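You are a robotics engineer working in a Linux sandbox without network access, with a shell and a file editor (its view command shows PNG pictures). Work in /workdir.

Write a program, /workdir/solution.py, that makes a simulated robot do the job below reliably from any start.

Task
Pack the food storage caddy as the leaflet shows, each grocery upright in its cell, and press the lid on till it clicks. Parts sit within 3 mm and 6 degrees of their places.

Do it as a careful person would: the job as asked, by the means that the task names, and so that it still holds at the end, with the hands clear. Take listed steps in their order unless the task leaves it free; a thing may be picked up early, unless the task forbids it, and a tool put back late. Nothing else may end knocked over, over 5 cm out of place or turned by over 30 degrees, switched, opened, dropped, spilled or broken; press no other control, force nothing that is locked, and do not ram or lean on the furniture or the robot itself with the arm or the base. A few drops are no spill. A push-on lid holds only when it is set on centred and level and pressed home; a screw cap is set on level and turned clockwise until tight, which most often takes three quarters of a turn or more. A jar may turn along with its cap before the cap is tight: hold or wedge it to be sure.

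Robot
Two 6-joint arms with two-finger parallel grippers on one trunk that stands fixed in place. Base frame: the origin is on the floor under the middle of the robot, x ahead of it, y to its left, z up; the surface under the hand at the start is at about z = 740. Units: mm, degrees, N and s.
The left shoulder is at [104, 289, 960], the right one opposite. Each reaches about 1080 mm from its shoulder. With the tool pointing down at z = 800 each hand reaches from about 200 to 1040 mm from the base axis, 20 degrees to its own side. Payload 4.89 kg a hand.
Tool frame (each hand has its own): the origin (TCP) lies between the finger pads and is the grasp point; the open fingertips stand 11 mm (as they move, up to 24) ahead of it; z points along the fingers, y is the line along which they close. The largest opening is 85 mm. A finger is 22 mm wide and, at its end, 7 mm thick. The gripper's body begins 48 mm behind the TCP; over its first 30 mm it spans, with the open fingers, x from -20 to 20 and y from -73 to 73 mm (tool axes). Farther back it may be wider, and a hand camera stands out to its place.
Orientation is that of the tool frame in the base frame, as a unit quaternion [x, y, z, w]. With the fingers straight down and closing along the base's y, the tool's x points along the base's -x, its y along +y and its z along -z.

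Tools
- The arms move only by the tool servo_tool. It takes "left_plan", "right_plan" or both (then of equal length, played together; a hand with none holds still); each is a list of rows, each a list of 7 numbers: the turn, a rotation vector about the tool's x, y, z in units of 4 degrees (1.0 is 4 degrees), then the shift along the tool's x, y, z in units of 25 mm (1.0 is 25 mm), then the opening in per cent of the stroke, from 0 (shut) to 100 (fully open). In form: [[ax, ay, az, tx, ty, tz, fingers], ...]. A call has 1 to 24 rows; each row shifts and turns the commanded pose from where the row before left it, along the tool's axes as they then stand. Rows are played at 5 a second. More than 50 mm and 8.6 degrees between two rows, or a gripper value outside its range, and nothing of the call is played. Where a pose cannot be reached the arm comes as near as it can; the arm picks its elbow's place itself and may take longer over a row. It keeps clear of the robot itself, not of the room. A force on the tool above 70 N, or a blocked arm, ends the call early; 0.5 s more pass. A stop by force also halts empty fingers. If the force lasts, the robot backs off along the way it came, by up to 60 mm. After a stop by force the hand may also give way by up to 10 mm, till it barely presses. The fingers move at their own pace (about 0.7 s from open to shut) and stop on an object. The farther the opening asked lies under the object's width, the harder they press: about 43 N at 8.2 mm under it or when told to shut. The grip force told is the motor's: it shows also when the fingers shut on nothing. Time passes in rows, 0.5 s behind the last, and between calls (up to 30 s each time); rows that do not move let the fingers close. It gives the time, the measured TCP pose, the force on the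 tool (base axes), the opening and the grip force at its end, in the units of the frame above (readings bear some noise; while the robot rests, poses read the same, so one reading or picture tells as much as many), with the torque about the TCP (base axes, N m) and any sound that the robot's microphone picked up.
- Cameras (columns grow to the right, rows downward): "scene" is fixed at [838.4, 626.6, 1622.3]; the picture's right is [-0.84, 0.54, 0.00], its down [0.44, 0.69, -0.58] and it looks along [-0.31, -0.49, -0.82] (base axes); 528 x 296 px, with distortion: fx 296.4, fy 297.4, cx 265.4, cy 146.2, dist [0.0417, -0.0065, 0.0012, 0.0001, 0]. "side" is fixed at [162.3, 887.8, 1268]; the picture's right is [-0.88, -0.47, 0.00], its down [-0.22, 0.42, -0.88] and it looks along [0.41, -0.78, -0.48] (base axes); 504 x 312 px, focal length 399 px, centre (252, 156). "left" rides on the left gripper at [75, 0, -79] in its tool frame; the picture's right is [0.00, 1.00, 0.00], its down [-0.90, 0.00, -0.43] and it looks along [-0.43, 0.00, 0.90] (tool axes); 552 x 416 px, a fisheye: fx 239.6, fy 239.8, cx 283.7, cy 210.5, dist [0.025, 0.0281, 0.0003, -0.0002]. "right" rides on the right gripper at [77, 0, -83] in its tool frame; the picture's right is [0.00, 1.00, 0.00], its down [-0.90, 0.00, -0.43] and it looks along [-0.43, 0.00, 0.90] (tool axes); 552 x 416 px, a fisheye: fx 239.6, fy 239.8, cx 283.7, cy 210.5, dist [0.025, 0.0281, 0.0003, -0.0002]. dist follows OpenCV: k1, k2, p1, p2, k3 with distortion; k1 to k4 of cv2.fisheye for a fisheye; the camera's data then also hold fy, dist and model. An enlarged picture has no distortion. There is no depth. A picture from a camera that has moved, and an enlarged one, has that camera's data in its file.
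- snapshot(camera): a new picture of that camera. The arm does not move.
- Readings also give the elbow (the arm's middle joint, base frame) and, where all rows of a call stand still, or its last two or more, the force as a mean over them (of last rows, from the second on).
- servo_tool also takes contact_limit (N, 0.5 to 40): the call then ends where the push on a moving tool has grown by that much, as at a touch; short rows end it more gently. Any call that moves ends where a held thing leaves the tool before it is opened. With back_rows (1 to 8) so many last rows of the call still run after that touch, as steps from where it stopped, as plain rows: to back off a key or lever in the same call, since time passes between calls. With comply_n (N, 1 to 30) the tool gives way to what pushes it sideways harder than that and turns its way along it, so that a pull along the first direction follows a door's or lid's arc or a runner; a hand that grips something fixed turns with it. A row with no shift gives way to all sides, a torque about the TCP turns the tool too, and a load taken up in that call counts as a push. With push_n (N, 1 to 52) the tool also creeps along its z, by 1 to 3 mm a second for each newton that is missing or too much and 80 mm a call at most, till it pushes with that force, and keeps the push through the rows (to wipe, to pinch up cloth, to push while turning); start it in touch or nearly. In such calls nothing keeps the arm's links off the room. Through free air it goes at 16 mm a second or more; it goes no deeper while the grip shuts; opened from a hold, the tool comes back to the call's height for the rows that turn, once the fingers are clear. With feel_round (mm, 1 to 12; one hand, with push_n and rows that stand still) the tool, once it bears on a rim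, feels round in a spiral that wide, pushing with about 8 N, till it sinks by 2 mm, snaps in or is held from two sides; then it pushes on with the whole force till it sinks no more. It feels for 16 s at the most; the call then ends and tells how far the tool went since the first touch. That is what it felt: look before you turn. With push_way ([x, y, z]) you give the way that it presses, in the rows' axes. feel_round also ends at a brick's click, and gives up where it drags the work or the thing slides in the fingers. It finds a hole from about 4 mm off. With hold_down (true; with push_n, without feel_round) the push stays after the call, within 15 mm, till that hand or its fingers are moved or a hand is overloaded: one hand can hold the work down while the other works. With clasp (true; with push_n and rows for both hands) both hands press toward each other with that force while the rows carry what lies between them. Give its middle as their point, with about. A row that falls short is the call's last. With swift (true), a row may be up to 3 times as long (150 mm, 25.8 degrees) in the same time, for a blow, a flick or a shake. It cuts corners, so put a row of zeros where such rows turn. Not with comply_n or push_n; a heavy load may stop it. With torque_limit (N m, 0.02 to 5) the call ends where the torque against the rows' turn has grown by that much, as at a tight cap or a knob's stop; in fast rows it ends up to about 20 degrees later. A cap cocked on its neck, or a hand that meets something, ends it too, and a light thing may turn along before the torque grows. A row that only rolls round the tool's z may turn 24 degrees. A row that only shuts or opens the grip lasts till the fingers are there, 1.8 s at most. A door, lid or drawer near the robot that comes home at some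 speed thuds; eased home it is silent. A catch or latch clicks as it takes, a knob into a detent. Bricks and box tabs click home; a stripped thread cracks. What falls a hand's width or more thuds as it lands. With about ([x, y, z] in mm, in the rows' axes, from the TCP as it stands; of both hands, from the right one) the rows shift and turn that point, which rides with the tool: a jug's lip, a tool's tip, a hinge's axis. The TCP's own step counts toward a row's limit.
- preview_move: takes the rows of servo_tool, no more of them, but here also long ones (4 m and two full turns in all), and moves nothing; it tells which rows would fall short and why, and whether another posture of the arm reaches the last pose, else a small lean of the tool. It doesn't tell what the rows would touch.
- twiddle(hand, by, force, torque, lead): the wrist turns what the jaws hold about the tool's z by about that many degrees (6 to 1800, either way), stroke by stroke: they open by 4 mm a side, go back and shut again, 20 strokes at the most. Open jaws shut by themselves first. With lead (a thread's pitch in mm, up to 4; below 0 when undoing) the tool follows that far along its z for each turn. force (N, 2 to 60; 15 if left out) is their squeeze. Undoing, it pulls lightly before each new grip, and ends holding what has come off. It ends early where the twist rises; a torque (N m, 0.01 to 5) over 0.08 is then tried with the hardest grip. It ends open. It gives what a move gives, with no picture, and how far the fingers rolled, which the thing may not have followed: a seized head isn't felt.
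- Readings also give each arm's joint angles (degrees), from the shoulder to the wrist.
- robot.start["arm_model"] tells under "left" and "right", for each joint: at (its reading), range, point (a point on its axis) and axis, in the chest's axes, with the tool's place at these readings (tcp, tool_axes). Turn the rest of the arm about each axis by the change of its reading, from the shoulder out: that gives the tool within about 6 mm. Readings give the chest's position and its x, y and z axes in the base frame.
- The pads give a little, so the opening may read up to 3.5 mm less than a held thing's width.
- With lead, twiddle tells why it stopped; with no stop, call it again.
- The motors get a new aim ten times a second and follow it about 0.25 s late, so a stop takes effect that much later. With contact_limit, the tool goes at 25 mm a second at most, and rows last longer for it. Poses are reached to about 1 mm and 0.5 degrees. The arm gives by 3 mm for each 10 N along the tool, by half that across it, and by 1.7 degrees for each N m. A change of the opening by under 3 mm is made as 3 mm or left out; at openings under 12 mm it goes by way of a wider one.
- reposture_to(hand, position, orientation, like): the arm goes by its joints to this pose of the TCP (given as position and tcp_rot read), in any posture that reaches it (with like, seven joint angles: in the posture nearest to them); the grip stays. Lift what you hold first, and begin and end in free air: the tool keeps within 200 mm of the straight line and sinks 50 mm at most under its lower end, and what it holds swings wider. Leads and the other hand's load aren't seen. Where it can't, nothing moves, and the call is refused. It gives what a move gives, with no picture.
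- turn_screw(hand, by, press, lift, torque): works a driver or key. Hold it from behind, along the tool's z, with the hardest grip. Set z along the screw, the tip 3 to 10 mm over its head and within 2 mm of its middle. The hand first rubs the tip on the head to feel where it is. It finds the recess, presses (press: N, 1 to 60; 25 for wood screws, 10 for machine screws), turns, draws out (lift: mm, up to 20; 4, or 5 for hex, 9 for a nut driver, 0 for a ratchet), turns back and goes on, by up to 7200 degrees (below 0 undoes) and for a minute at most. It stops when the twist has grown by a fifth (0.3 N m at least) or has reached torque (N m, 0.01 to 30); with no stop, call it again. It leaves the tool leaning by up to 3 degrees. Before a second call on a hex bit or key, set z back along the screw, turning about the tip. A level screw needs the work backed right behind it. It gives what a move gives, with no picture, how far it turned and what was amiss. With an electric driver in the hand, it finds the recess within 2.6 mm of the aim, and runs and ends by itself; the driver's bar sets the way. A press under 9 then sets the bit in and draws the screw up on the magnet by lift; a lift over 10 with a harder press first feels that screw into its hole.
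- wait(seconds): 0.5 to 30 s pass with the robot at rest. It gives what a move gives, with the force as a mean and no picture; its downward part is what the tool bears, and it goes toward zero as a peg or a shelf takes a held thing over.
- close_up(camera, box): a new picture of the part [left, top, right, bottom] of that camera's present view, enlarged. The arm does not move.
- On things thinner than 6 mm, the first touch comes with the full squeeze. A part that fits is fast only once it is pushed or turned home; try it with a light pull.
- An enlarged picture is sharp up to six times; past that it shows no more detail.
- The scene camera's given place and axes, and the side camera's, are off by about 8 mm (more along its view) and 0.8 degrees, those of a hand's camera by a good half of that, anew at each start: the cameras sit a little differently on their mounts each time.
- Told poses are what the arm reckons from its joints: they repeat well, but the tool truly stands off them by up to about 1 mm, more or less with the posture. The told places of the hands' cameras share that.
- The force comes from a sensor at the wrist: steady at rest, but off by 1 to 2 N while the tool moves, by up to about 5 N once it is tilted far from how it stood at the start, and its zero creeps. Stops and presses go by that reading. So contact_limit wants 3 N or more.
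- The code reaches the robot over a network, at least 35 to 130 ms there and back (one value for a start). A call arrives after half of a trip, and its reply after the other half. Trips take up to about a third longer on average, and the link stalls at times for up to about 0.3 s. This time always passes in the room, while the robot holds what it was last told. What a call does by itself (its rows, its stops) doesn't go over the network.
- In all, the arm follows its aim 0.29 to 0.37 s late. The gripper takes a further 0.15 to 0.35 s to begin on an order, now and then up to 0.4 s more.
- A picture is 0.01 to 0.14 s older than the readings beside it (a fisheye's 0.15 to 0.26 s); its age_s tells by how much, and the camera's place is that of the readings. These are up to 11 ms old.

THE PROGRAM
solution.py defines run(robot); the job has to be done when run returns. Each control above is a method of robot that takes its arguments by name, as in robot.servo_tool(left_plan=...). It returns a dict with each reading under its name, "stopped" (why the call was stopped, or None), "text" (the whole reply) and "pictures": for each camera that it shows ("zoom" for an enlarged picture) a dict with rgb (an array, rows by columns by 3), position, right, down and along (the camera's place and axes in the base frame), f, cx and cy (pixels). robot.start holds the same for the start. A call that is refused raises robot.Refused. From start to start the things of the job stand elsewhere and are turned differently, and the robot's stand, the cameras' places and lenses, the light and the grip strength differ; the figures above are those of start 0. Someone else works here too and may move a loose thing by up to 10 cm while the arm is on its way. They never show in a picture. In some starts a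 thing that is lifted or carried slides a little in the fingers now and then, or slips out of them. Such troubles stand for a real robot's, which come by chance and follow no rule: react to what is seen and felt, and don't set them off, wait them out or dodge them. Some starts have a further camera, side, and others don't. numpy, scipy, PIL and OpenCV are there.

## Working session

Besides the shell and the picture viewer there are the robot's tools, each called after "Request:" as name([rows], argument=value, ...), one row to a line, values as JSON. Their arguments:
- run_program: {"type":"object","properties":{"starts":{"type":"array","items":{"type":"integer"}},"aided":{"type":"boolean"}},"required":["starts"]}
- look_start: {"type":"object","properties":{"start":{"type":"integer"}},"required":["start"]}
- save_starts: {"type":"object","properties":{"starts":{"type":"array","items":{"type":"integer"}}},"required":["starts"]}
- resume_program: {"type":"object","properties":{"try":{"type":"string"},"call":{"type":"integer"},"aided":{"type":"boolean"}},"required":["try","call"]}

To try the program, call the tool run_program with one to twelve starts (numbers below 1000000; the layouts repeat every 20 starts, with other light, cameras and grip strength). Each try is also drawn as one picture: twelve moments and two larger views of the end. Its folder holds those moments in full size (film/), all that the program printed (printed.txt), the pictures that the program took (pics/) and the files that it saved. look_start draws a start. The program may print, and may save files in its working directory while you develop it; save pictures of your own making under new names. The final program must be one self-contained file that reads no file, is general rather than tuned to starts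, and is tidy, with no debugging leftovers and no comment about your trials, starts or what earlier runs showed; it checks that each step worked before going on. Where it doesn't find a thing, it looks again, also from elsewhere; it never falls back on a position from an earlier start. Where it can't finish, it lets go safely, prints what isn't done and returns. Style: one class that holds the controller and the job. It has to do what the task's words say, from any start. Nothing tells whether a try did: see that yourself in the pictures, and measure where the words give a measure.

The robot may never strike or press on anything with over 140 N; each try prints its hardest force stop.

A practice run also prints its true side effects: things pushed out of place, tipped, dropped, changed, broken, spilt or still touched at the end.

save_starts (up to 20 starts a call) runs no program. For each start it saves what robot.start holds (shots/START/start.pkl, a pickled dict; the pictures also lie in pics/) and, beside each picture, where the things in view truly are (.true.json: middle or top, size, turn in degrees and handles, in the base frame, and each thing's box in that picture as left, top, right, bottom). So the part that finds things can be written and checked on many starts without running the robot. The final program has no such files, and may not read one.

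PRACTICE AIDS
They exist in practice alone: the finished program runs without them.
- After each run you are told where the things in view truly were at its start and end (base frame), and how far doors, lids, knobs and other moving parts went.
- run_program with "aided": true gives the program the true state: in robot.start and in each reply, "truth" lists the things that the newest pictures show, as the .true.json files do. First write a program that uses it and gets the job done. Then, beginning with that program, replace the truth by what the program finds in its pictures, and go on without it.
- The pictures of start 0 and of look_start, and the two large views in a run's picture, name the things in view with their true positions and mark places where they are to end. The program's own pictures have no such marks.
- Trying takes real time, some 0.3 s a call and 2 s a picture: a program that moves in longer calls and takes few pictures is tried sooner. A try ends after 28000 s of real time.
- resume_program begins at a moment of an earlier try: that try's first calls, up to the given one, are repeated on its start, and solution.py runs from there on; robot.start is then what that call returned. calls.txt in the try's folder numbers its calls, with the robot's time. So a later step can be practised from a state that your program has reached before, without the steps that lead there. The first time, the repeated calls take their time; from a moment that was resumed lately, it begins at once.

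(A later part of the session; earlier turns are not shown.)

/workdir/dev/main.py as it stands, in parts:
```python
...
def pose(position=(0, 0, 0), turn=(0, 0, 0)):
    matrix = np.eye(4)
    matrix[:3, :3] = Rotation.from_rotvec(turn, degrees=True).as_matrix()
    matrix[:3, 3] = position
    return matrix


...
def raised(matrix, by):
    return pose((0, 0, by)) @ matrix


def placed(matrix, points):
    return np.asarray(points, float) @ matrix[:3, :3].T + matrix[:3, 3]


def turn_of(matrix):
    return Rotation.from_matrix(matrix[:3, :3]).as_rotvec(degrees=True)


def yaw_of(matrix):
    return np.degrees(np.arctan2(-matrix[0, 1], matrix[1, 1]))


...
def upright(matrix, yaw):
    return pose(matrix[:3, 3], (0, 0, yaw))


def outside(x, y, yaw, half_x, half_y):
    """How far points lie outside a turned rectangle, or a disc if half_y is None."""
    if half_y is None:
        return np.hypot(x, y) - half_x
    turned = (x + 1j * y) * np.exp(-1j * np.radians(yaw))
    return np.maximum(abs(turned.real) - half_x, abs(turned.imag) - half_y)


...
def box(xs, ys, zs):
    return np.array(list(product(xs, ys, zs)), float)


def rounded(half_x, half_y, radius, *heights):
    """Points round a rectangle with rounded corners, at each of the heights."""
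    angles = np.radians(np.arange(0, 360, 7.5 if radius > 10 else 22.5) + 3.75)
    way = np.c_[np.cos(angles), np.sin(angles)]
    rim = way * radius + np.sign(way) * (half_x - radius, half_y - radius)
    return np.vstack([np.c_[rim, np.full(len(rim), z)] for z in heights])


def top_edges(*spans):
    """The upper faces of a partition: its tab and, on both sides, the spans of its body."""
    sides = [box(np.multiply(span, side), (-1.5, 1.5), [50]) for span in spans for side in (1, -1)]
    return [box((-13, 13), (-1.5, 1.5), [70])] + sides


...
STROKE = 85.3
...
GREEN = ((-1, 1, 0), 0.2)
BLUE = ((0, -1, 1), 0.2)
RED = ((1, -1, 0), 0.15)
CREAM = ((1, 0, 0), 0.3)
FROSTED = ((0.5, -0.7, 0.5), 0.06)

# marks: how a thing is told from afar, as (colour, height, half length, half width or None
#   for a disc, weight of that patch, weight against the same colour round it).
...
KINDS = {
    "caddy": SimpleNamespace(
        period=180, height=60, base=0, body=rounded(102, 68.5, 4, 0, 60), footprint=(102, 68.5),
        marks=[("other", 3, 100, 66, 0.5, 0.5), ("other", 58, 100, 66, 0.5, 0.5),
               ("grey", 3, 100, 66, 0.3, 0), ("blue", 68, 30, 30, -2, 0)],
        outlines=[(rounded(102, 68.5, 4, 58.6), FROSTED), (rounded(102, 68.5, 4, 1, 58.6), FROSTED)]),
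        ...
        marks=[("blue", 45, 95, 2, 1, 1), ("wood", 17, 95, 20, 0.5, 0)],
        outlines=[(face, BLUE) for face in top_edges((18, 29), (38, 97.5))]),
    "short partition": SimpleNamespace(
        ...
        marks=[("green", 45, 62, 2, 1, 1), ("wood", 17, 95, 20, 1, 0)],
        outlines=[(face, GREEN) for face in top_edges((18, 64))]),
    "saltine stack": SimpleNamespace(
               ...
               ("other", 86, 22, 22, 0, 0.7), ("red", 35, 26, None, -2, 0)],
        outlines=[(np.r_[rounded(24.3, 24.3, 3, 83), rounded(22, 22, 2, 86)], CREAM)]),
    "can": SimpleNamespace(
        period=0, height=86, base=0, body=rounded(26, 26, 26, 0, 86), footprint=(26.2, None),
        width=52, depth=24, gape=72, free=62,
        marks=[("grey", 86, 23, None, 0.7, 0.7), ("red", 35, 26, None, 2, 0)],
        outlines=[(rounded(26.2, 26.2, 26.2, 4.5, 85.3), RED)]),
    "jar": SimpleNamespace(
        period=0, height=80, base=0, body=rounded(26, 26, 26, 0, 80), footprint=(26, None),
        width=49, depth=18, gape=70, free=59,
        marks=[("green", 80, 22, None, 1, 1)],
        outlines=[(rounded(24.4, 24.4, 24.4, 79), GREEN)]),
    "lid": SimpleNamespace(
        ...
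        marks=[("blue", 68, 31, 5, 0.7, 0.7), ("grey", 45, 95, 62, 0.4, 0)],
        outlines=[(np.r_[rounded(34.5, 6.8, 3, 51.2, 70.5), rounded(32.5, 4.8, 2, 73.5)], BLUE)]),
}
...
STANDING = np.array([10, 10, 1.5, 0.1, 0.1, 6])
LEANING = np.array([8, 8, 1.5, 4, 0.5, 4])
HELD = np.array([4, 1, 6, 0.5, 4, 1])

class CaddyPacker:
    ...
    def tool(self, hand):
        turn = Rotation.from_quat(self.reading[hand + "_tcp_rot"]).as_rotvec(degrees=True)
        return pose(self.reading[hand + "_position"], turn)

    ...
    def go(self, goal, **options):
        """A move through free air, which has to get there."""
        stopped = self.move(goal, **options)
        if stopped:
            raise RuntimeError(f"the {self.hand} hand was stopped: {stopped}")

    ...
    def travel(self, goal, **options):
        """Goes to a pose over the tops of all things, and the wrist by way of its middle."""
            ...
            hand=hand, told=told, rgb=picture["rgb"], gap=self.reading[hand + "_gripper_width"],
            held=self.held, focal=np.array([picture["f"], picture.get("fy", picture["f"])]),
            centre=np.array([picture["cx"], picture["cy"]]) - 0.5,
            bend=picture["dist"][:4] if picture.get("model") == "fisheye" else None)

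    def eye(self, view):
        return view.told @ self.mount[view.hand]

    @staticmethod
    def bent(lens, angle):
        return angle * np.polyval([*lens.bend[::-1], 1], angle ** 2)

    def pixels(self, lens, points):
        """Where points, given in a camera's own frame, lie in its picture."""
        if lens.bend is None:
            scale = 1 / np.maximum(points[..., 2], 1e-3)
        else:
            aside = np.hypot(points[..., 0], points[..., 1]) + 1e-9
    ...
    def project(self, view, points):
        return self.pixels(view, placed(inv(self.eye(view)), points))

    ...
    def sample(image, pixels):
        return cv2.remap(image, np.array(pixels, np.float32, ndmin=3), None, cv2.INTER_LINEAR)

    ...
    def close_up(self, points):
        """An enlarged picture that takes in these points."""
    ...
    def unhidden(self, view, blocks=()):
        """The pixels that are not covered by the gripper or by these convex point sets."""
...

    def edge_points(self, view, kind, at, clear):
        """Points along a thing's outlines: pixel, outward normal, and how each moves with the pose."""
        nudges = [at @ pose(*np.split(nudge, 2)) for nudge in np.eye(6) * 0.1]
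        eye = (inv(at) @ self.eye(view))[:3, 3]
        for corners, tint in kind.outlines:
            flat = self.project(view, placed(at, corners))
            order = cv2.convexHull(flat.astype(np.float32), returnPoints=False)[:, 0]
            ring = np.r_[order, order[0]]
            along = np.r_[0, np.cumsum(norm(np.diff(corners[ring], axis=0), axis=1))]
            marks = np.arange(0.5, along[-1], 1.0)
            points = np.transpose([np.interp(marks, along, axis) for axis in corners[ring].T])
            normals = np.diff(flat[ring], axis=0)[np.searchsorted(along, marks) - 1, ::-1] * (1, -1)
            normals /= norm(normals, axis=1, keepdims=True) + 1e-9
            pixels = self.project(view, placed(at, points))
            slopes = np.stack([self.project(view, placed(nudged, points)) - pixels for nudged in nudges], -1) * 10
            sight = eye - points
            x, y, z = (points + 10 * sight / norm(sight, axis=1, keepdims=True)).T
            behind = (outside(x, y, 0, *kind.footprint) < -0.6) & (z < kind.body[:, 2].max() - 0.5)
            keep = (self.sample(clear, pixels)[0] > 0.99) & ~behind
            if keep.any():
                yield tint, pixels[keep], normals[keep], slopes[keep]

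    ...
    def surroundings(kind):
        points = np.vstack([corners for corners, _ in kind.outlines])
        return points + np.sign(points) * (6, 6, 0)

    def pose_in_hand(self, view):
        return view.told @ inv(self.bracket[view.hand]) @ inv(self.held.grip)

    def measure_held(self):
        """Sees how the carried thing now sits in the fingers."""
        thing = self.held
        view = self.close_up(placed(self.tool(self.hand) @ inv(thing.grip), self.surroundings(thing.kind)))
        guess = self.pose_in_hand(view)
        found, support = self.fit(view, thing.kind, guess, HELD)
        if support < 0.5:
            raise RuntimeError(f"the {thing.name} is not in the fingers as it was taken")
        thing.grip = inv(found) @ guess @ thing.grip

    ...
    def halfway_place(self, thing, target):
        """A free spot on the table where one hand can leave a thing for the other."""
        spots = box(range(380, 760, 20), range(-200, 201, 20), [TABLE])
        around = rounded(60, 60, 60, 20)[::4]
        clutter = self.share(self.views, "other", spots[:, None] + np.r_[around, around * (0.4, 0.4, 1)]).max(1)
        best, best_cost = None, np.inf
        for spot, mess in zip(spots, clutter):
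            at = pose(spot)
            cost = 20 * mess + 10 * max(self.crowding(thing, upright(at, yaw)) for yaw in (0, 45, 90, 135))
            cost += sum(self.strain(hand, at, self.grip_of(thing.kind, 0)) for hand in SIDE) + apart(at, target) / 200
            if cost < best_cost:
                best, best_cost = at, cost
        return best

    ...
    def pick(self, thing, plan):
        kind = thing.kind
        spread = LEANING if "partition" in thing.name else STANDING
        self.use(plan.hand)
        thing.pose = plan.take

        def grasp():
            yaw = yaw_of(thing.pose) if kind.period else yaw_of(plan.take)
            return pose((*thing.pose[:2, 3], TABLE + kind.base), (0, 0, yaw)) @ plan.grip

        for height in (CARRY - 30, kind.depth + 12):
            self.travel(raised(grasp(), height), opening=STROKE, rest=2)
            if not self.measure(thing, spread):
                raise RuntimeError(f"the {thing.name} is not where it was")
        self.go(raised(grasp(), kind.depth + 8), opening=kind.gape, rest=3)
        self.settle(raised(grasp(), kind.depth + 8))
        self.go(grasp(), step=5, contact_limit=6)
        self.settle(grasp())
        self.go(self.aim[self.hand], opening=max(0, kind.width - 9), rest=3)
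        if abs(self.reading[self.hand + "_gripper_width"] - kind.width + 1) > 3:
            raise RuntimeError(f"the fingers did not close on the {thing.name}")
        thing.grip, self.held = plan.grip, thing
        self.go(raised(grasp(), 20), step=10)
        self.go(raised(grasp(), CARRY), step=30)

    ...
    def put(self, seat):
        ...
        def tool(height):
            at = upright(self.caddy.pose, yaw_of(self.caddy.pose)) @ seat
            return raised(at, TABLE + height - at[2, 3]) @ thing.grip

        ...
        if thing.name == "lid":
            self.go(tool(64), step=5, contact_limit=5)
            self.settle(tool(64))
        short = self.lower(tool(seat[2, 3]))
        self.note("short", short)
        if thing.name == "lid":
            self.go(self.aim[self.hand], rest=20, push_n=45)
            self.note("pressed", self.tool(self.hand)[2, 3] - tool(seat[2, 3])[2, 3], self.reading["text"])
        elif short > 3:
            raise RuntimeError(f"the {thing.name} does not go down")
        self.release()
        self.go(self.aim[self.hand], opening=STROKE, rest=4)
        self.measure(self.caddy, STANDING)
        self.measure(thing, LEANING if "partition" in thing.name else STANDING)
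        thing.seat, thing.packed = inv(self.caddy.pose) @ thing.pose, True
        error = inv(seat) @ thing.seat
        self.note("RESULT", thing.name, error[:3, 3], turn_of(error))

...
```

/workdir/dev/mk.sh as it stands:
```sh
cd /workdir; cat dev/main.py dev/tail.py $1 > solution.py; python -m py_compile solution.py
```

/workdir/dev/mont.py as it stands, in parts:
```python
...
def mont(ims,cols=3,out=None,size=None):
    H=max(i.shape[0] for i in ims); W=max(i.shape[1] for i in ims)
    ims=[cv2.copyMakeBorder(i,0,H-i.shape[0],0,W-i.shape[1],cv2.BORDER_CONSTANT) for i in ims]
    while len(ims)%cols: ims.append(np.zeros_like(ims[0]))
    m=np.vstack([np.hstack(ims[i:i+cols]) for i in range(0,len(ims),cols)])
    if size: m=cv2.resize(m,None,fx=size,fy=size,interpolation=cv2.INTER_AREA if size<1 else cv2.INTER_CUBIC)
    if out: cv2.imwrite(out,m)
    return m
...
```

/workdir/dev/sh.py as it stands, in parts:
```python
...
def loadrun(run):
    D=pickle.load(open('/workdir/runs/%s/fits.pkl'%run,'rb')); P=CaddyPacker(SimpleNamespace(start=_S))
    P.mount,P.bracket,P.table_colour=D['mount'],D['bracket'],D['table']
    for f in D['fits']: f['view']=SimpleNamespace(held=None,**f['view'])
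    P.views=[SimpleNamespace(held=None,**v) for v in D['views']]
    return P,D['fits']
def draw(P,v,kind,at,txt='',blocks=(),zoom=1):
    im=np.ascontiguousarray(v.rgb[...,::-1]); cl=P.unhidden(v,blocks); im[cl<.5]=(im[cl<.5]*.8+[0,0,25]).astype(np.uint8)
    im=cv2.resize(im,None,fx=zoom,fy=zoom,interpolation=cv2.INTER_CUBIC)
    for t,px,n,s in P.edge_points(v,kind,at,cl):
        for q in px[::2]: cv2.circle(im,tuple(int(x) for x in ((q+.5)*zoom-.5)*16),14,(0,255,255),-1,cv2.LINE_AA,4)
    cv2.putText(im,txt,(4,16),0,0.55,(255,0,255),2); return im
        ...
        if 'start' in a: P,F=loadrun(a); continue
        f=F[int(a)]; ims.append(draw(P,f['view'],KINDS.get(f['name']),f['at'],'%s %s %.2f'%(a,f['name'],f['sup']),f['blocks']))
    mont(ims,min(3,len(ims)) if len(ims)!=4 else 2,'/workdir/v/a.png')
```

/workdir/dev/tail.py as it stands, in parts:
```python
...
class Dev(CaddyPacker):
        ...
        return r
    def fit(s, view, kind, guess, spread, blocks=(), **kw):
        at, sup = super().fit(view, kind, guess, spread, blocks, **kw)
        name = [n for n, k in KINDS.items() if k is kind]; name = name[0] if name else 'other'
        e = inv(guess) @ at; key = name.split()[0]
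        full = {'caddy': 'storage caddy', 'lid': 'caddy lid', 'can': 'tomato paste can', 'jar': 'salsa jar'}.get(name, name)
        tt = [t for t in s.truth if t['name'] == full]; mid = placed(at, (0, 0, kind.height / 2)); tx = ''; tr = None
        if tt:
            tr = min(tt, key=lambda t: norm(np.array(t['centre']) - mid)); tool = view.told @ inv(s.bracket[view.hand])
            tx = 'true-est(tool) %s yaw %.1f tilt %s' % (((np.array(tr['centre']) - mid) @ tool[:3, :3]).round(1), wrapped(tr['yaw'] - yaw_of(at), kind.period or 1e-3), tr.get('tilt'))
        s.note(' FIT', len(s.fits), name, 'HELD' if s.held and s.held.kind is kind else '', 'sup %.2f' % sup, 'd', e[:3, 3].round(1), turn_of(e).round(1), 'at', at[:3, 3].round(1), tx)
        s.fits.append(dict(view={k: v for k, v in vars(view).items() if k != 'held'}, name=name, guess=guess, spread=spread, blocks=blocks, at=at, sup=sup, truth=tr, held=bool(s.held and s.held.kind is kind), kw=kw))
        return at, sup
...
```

View /workdir/v/a.png

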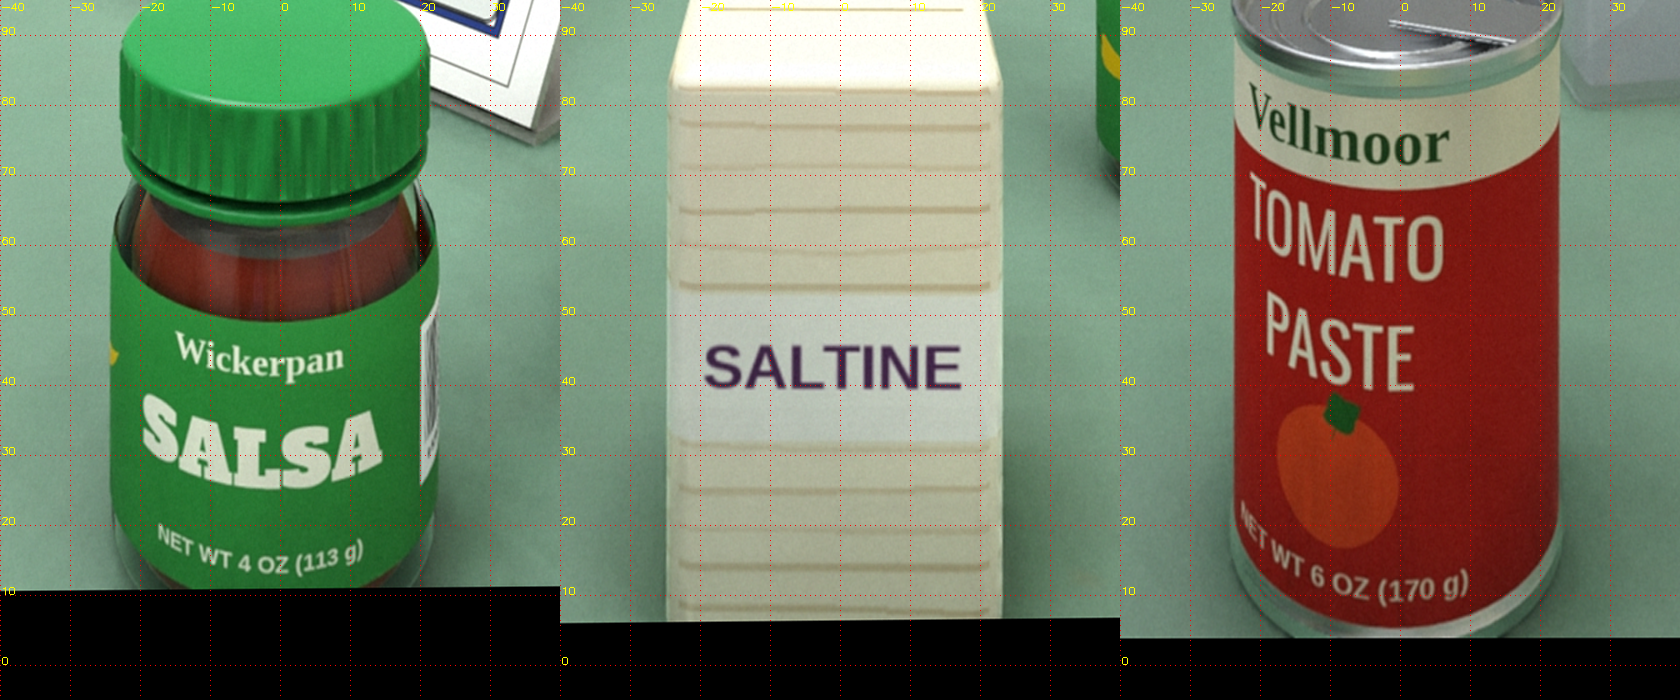

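```bash
cd /workdir; python - <<'EOF'
s=open('dev/main.py').read()
a=s.index('    def edge_points('); b=s.index('    @staticmethod\n    def surroundings')
s=s[:a]+'''    def edge_points(self, view, outlines, at, solids):
        """Visible points along outlines: pixel, outward normal, and how each moves with the pose."""
        nudges = [at @ pose(*np.split(nudge, 2)) for nudge in np.eye(6) * 0.1]
        for corners, tint in outlines:
            flat = self.project(view, placed(at, corners))
            order = cv2.convexHull(flat.astype(np.float32), returnPoints=False)[:, 0]
            ring = np.r_[order, order[0]]
            along = np.r_[0, np.cumsum(norm(np.diff(corners[ring], axis=0), axis=1))]
            marks = np.arange(0.5, along[-1], 1.0)
            points = np.transpose([np.interp(marks, along, axis) for axis in corners[ring].T])
            normals = np.diff(flat[ring], axis=0)[np.searchsorted(along, marks) - 1, ::-1] * (1, -1)
            normals /= norm(normals, axis=1, keepdims=True) + 1e-9
            spots = placed(at, points)
            pixels = self.project(view, spots)
            slopes = np.stack([self.project(view, placed(nudged, points)) - pixels for nudged in nudges], -1) * 10
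            keep = self.sample(view.clear, pixels)[0] > 0.99
            sight = spots[:, None] + (self.eye(view)[:3, 3] - spots[:, None]) * np.arange(0.02, 0.7, 0.02)[:, None]
            for where, kind, margin in solids:
                x, y, z = np.moveaxis(placed(inv(where), sight), -1, 0)
                depth = np.maximum(outside(x, y, 0, *kind.footprint), np.maximum(-z, z - kind.body[:, 2].max()))
                keep &= depth.min(1) > margin
            if keep.any():
                yield tint, pixels[keep], normals[keep], slopes[keep]

    def fit(self, view, kind, guess, spread, outlines, solids=()):
        """Lays a thing's outlines on the edges in a picture: its pose, and how much of them is there."""
        view.clear = self.unhidden(view)
        scale = view.focal[0] / placed(inv(self.eye(view)) @ guess, (0, 0, kind.height))[2]
        relative = (view.rgb / self.table_colour[view.hand]).astype(np.float32)

        def edge_strength(blur):
            down, right = np.gradient(cv2.GaussianBlur(relative, (0, 0), blur) * (-2.5 * blur), axis=(0, 1))

            def strength(tint, pixels, normals):
                fall = self.sample(right, pixels) * normals[..., :1] + self.sample(down, pixels) * normals[..., 1:]
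                return (fall @ tint[0] if tint[0] else norm(fall, axis=-1)) / tint[1]
            return strength

        def edges(at):
            return self.edge_points(view, outlines, at, [(at, kind, -0.6), *solids])

        trials = np.random.default_rng(0).uniform(-1, 1, (5000, 6)) * spread
        trials[:2000] *= np.linspace(0, 1, 2000)[:, None]
        scores, strength = np.zeros(len(trials)), edge_strength(0.9 * scale)
        for tint, pixels, normals, slopes in edges(guess):
            moved = pixels[::2] + np.einsum("nij,tj->tni", slopes[::2], trials, optimize=True)
            scores += np.clip(strength(tint, moved, normals[::2]), 0, 1).sum(1)
        change = trials[scores.argmax()]

        support, strength = 0.0, edge_strength(max(1.2, 0.25 * scale))
        for window in (2.0, 1.4, 1.0, 0.7, 0.5, 0.5):
            offsets = np.linspace(-2.5, 2.5, 51) * window
            rows, misses, strengths = [], [], []
            for tint, pixels, normals, slopes in edges(guess @ pose(change[:3], change[3:])):
                fall = strength(tint, pixels[:, None] + normals[:, None] * offsets[:, None] * scale, normals[:, None])
                peaks = np.zeros_like(fall)
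                peaks[:, 1:-1] = fall[:, 1:-1] * (fall[:, 1:-1] >= np.maximum(fall[:, :-2], fall[:, 2:]))
                best = (np.clip(peaks, 0, 1.5) * np.exp(-0.5 * (offsets / window) ** 2)).argmax(1)
                rows.append(np.einsum("ni,nij->nj", normals, slopes) / scale)
                misses.append(offsets[best])
                strengths.append(np.clip(peaks[np.arange(len(best)), best], 0, 1))
            if sum(map(len, rows)) < 30:
                return guess, 0.0
            rows, misses, strengths = map(np.concatenate, (rows, misses, strengths))
            weights = strengths ** 2 / (1 + (misses / window) ** 2) ** 2
            prior = (1.5 / spread) ** 2
            change = change + np.linalg.solve(rows.T * weights @ rows + np.diag(prior),
                                              rows.T @ (weights * misses) - prior * change)
            support = np.mean((strengths > 0.4) & (abs(misses) < 0.7))
        return guess @ pose(change[:3], change[3:]), support

    def measure(self, thing, spread, view=None):
        """Takes a thing's pose from a close picture; tells whether it is there."""
        view = view or self.close_up(placed(thing.pose, self.surroundings(thing.kind)))
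        solids = [(self.pose_in_hand(view) if other is self.held else other.pose, other.kind, 2)
                  for other in self.things[1:] if other is not thing and other.name != "lid"
                  and not (thing is self.caddy and "partition" in other.name and other is not self.held)]
        guess = upright(thing.pose, yaw_of(thing.pose))
        found, support = self.fit(view, thing.kind, guess, spread, thing.kind.outlines, solids)
        if support < 0.55:
            return False
        thing.pose = found
        if thing is self.caddy:
            for other in self.things:
                if other.packed:
                    other.pose = found @ other.seat
        return True

'''+s[b:]
s=s.replace('self.fit(view, thing.kind, guess, HELD)','self.fit(view, thing.kind, guess, HELD, thing.kind.outlines + thing.kind.underside)')
s=s.replace('''outlines=[(face, BLUE) for face in top_edges((18, 29), (38, 97.5))]''','''outlines=[(face, BLUE) for face in top_edges((18, 29), (38, 97.5))], underside=[]''')
s=s.replace('''outlines=[(face, GREEN) for face in top_edges((18, 64))]''','''outlines=[(face, GREEN) for face in top_edges((18, 64))],
        underside=[(box([end], (-1.5, 1.5), (0, 2)), GREEN) for end in (-64, 64)] * 3''')
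s=s.replace('''rounded(22, 22, 2, 86)], CREAM)]''','''rounded(22, 22, 2, 86)], CREAM)],
        underside=[(rounded(24.3, 24.3, 3, 3, 83), ANY)]''')
s=s.replace('''outlines=[(rounded(26.2, 26.2, 26.2, 4.5, 85.3), RED)]''','''outlines=[(circles(26.2, 85.3), ANY), (circles(26.2, 68), GREEN), (circles(26.2, 5.2, 68), RED)], underside=[]''')
s=s.replace('''outlines=[(rounded(24.4, 24.4, 24.4, 79), GREEN)]''','''outlines=[(circles(24.4, 79), GREEN)],
        underside=[(circles(26, 49), RED), (circles(26, 9.5, 49), GREEN)]''')
s=s.replace('''rounded(32.5, 4.8, 2, 73.5)], BLUE)]''','''rounded(32.5, 4.8, 2, 73.5)], BLUE)], underside=[]''')
s=s.replace('rounded(26, 26, 26, 0, 86)','circles(26, 0, 86)').replace('rounded(26, 26, 26, 0, 80)','circles(26, 0, 80)').replace('rounded(60, 60, 60, 20)','circles(60, 20)')
s=s.replace('''def top_edges(''','''def circles(radius, *heights):
    return rounded(radius, radius, radius, *heights)


def top_edges(''')
s=s.replace('''FROSTED = ((0.5, -0.7, 0.5), 0.06)
''','''FROSTED = ((0.5, -0.7, 0.5), 0.06)
ANY = (None, 0.25)
''')
s=s.replace('''        points = np.vstack([corners for corners, _ in kind.outlines])
        return points + np.sign(points) * (6, 6, 0)''','''        points = np.vstack([corners for corners, _ in kind.outlines + getattr(kind, "underside", [])])
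        return points + np.sign(points) * (6, 6, 0)''')
s=s.replace('''            self.travel(raised(grasp(), height), opening=STROKE, rest=2)
''','''            self.travel(raised(grasp(), height) @ pose((-40 * ("partition" in thing.name), 0, 0)), opening=STROKE, rest=2)
''')
s=s.replace('''        self.go(self.aim[self.hand], opening=STROKE, rest=4)
        self.measure(self.caddy''','''        self.go(self.aim[self.hand] @ pose((-40 * ("partition" in thing.name), 0, 0)), opening=STROKE, rest=4)
        self.measure(self.caddy''')
s=s.replace('elif short > 3:','elif short > (3 if "partition" in thing.name else 12):')
s=s.replace('LEANING = np.array([8, 8, 1.5, 4, 0.5, 4])','LEANING = np.array([12, 8, 1.5, 4, 0.5, 4])')
s=s.replace('HELD = np.array([4, 1, 6, 0.5, 4, 1])','HELD = np.array([3, 1, 10, 0.5, 2, 1])')
open('dev/main.py','w').write(s)
t=open('dev/tail.py').read()
t=t.replace('spread, blocks=(), **kw):','spread, outlines, solids=(), **kw):').replace('super().fit(view, kind, guess, spread, blocks, **kw)','super().fit(view, kind, guess, spread, outlines, solids, **kw)').replace('blocks=blocks,','outlines=outlines, solids=[(w, vars(k), m) for w, k, m in solids],').replace("if k != 'held'}, name","if k not in ('held', 'clear')}, name")
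open('dev/tail.py','w').write(t)
t=open('dev/sh.py').read()
t=t.replace("f['view']=SimpleNamespace(held=None,**f['view'])","f['view']=SimpleNamespace(held=None,**f['view']); f['solids']=[(w,SimpleNamespace(**k),m) for w,k,m in f.get('solids',[])]")
t=t.replace("blocks=(),zoom=1","outl=None,solids=(),zoom=1").replace("cl=P.unhidden(v,blocks)","cl=v.clear=P.unhidden(v)").replace("P.edge_points(v,kind,at,cl)","P.edge_points(v,outl or kind.outlines,at,[(at,kind,-.6),*solids])").replace("f['blocks']","f.get('outlines'),f['solids']")
open('dev/sh.py','w').write(t)
EOF
cat > dev/refit.py <<'EOF'
from sh import *
import time
ims=[]
for a in sys.argv[1:]:
    if 'start' in a: P,F=loadrun(a); continue
    f=F[int(a)]; k=KINDS[f['name']]; o=k.outlines+(k.underside if f['held'] else []); t=time.time()
    sp=HELD if f['held'] else f['spread']
    at,s=P.fit(f['view'],k,f['guess'],sp,o,f['solids']); e=inv(f['guess'])@at; tool=f['view'].told@inv(P.bracket[f['view'].hand])
    print(a,f['name'],f['held'],'%.2f'%s,e[:3,3],turn_of(e),'true-est',(np.array(f['truth']['centre'])-placed(at,(0,0,k.height/2)))@tool[:3,:3] if f['truth'] else '','%.1fs'%(time.time()-t))
    ims.append(draw(P,f['view'],k,at,'%s %.2f'%(a,s),o,f['solids']))
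mont(ims[:6],3,'/workdir/v/a.png')
EOF
python dev/refit.py 008_start0 10 15 34 47 52 49 2 12 18 20 23 26 28 36 42 44 50 16 40 41 48 51; sh dev/mk.sh
```

```text
10 short partition True 0.91 [ 0.41  0.34 -0.22] [-0.07 -0.09 -0.06] true-est [ 0.24 -0.12 -0.47] 0.1s
15 short partition False 0.93 [ 2.67  0.2  -0.02] [ 0.25  0.01 -0.22] true-est [-0.2  -0.54  1.86] 0.1s
34 saltine stack True 1.00 [ 0.8   0.23 -7.24] [-0.04  0.09  0.11] true-est [ 0.36 -0.24 -0.79] 0.1s
47 can False 0.87 [-0.53  0.22  0.12] [-0.  0.  1.] true-est [ 0.08 -0.04  0.49] 0.2s
52 can True 0.97 [ 0.84 -0.04 -6.85] [ 0.02  1.06 -0.03] true-est [ 1.8  -0.78 -6.75] 0.1s
49 can False 0.95 [ 0.01 -0.01 -0.07] [ 0.01 -0.01  2.02] true-est [0.16 0.04 0.58] 0.2s
2 long partition True 0.96 [-0.11  0.31 -0.1 ] [-0.07  0.01 -0.11] true-est [ 0.63 -0.25 -0.44] 0.1s
12 short partition True 0.88 [2.37 0.06 0.38] [0.02 0.05 0.07] true-est [-0.3   0.18  0.22] 0.1s
18 short partition True 0.89 [1.03 0.33 0.34] [-0.07 -0.07 -0.08] true-est [-0.11 -0.38 -0.41] 0.1s
20 short partition True 0.88 [2.84 0.09 1.34] [-0.01  0.1   0.12] true-est [-0.11 -0.85  0.35] 0.1s
23 short partition False 0.94 [ 2.67  0.16 -0.2 ] [-0.12  0.03  0.3 ] true-est [-0.25 -0.75  0.96] 0.1s
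26 saltine stack True 1.00 [ 0.49  0.24 -0.52] [-0.07  0.06  0.02] true-est [ 0.34 -0.51 -0.97] 0.1s
28 saltine stack True 0.99 [ 0.16  0.04 -0.07] [ 0.   -0.04 -0.01] true-est [ 0.91  0.29 -1.39] 0.1s
36 saltine stack True 0.99 [ 1.26 -0.08 -0.73] [ 0.02 -0.45  0.17] true-est [ 0.65 -0.04 -0.73] 0.1s
42 can True 0.94 [ 1.71  0.3  -6.62] [-0.07  1.55 -0.03] true-est [ 2.29 -0.67 -7.21] 0.2s
44 can True 0.93 [ 0.91  0.06 -6.51] [ 0.02  0.78 -0.03] true-est [ 1.55 -0.21 -6.78] 0.2s
50 can True 0.99 [-0.25  0.38 -1.93] [-0.02  0.34  0.  ] true-est [ 0.03 -0.13 -2.11] 0.2s
16 short partition False 0.84 [6.74 2.94 0.01] [ 2.7   0.02 -1.03] true-est [-5.27 -0.39 -0.03] 0.1s
40 can False 0.95 [-3.09  0.6  -1.35] [-0.02  0.01 -0.68] true-est [-0.07 -0.62 -1.35] 0.2s
41 can False 0.95 [-0.28  0.13 -0.38] [-0.   -0.01  0.12] true-est [-0.58 -0.62  0.12] 0.2s
48 can False 0.95 [ 1.05 -0.09  0.24] [ 0.01 -0.01  1.54] true-est [0.04 0.1  0.24] 0.3s
51 caddy False 0.79 [-0.6  -0.76 -0.56] [-0.03  0.05 -0.07] true-est [ 0.14  0.06 -1.18] 0.5s
```

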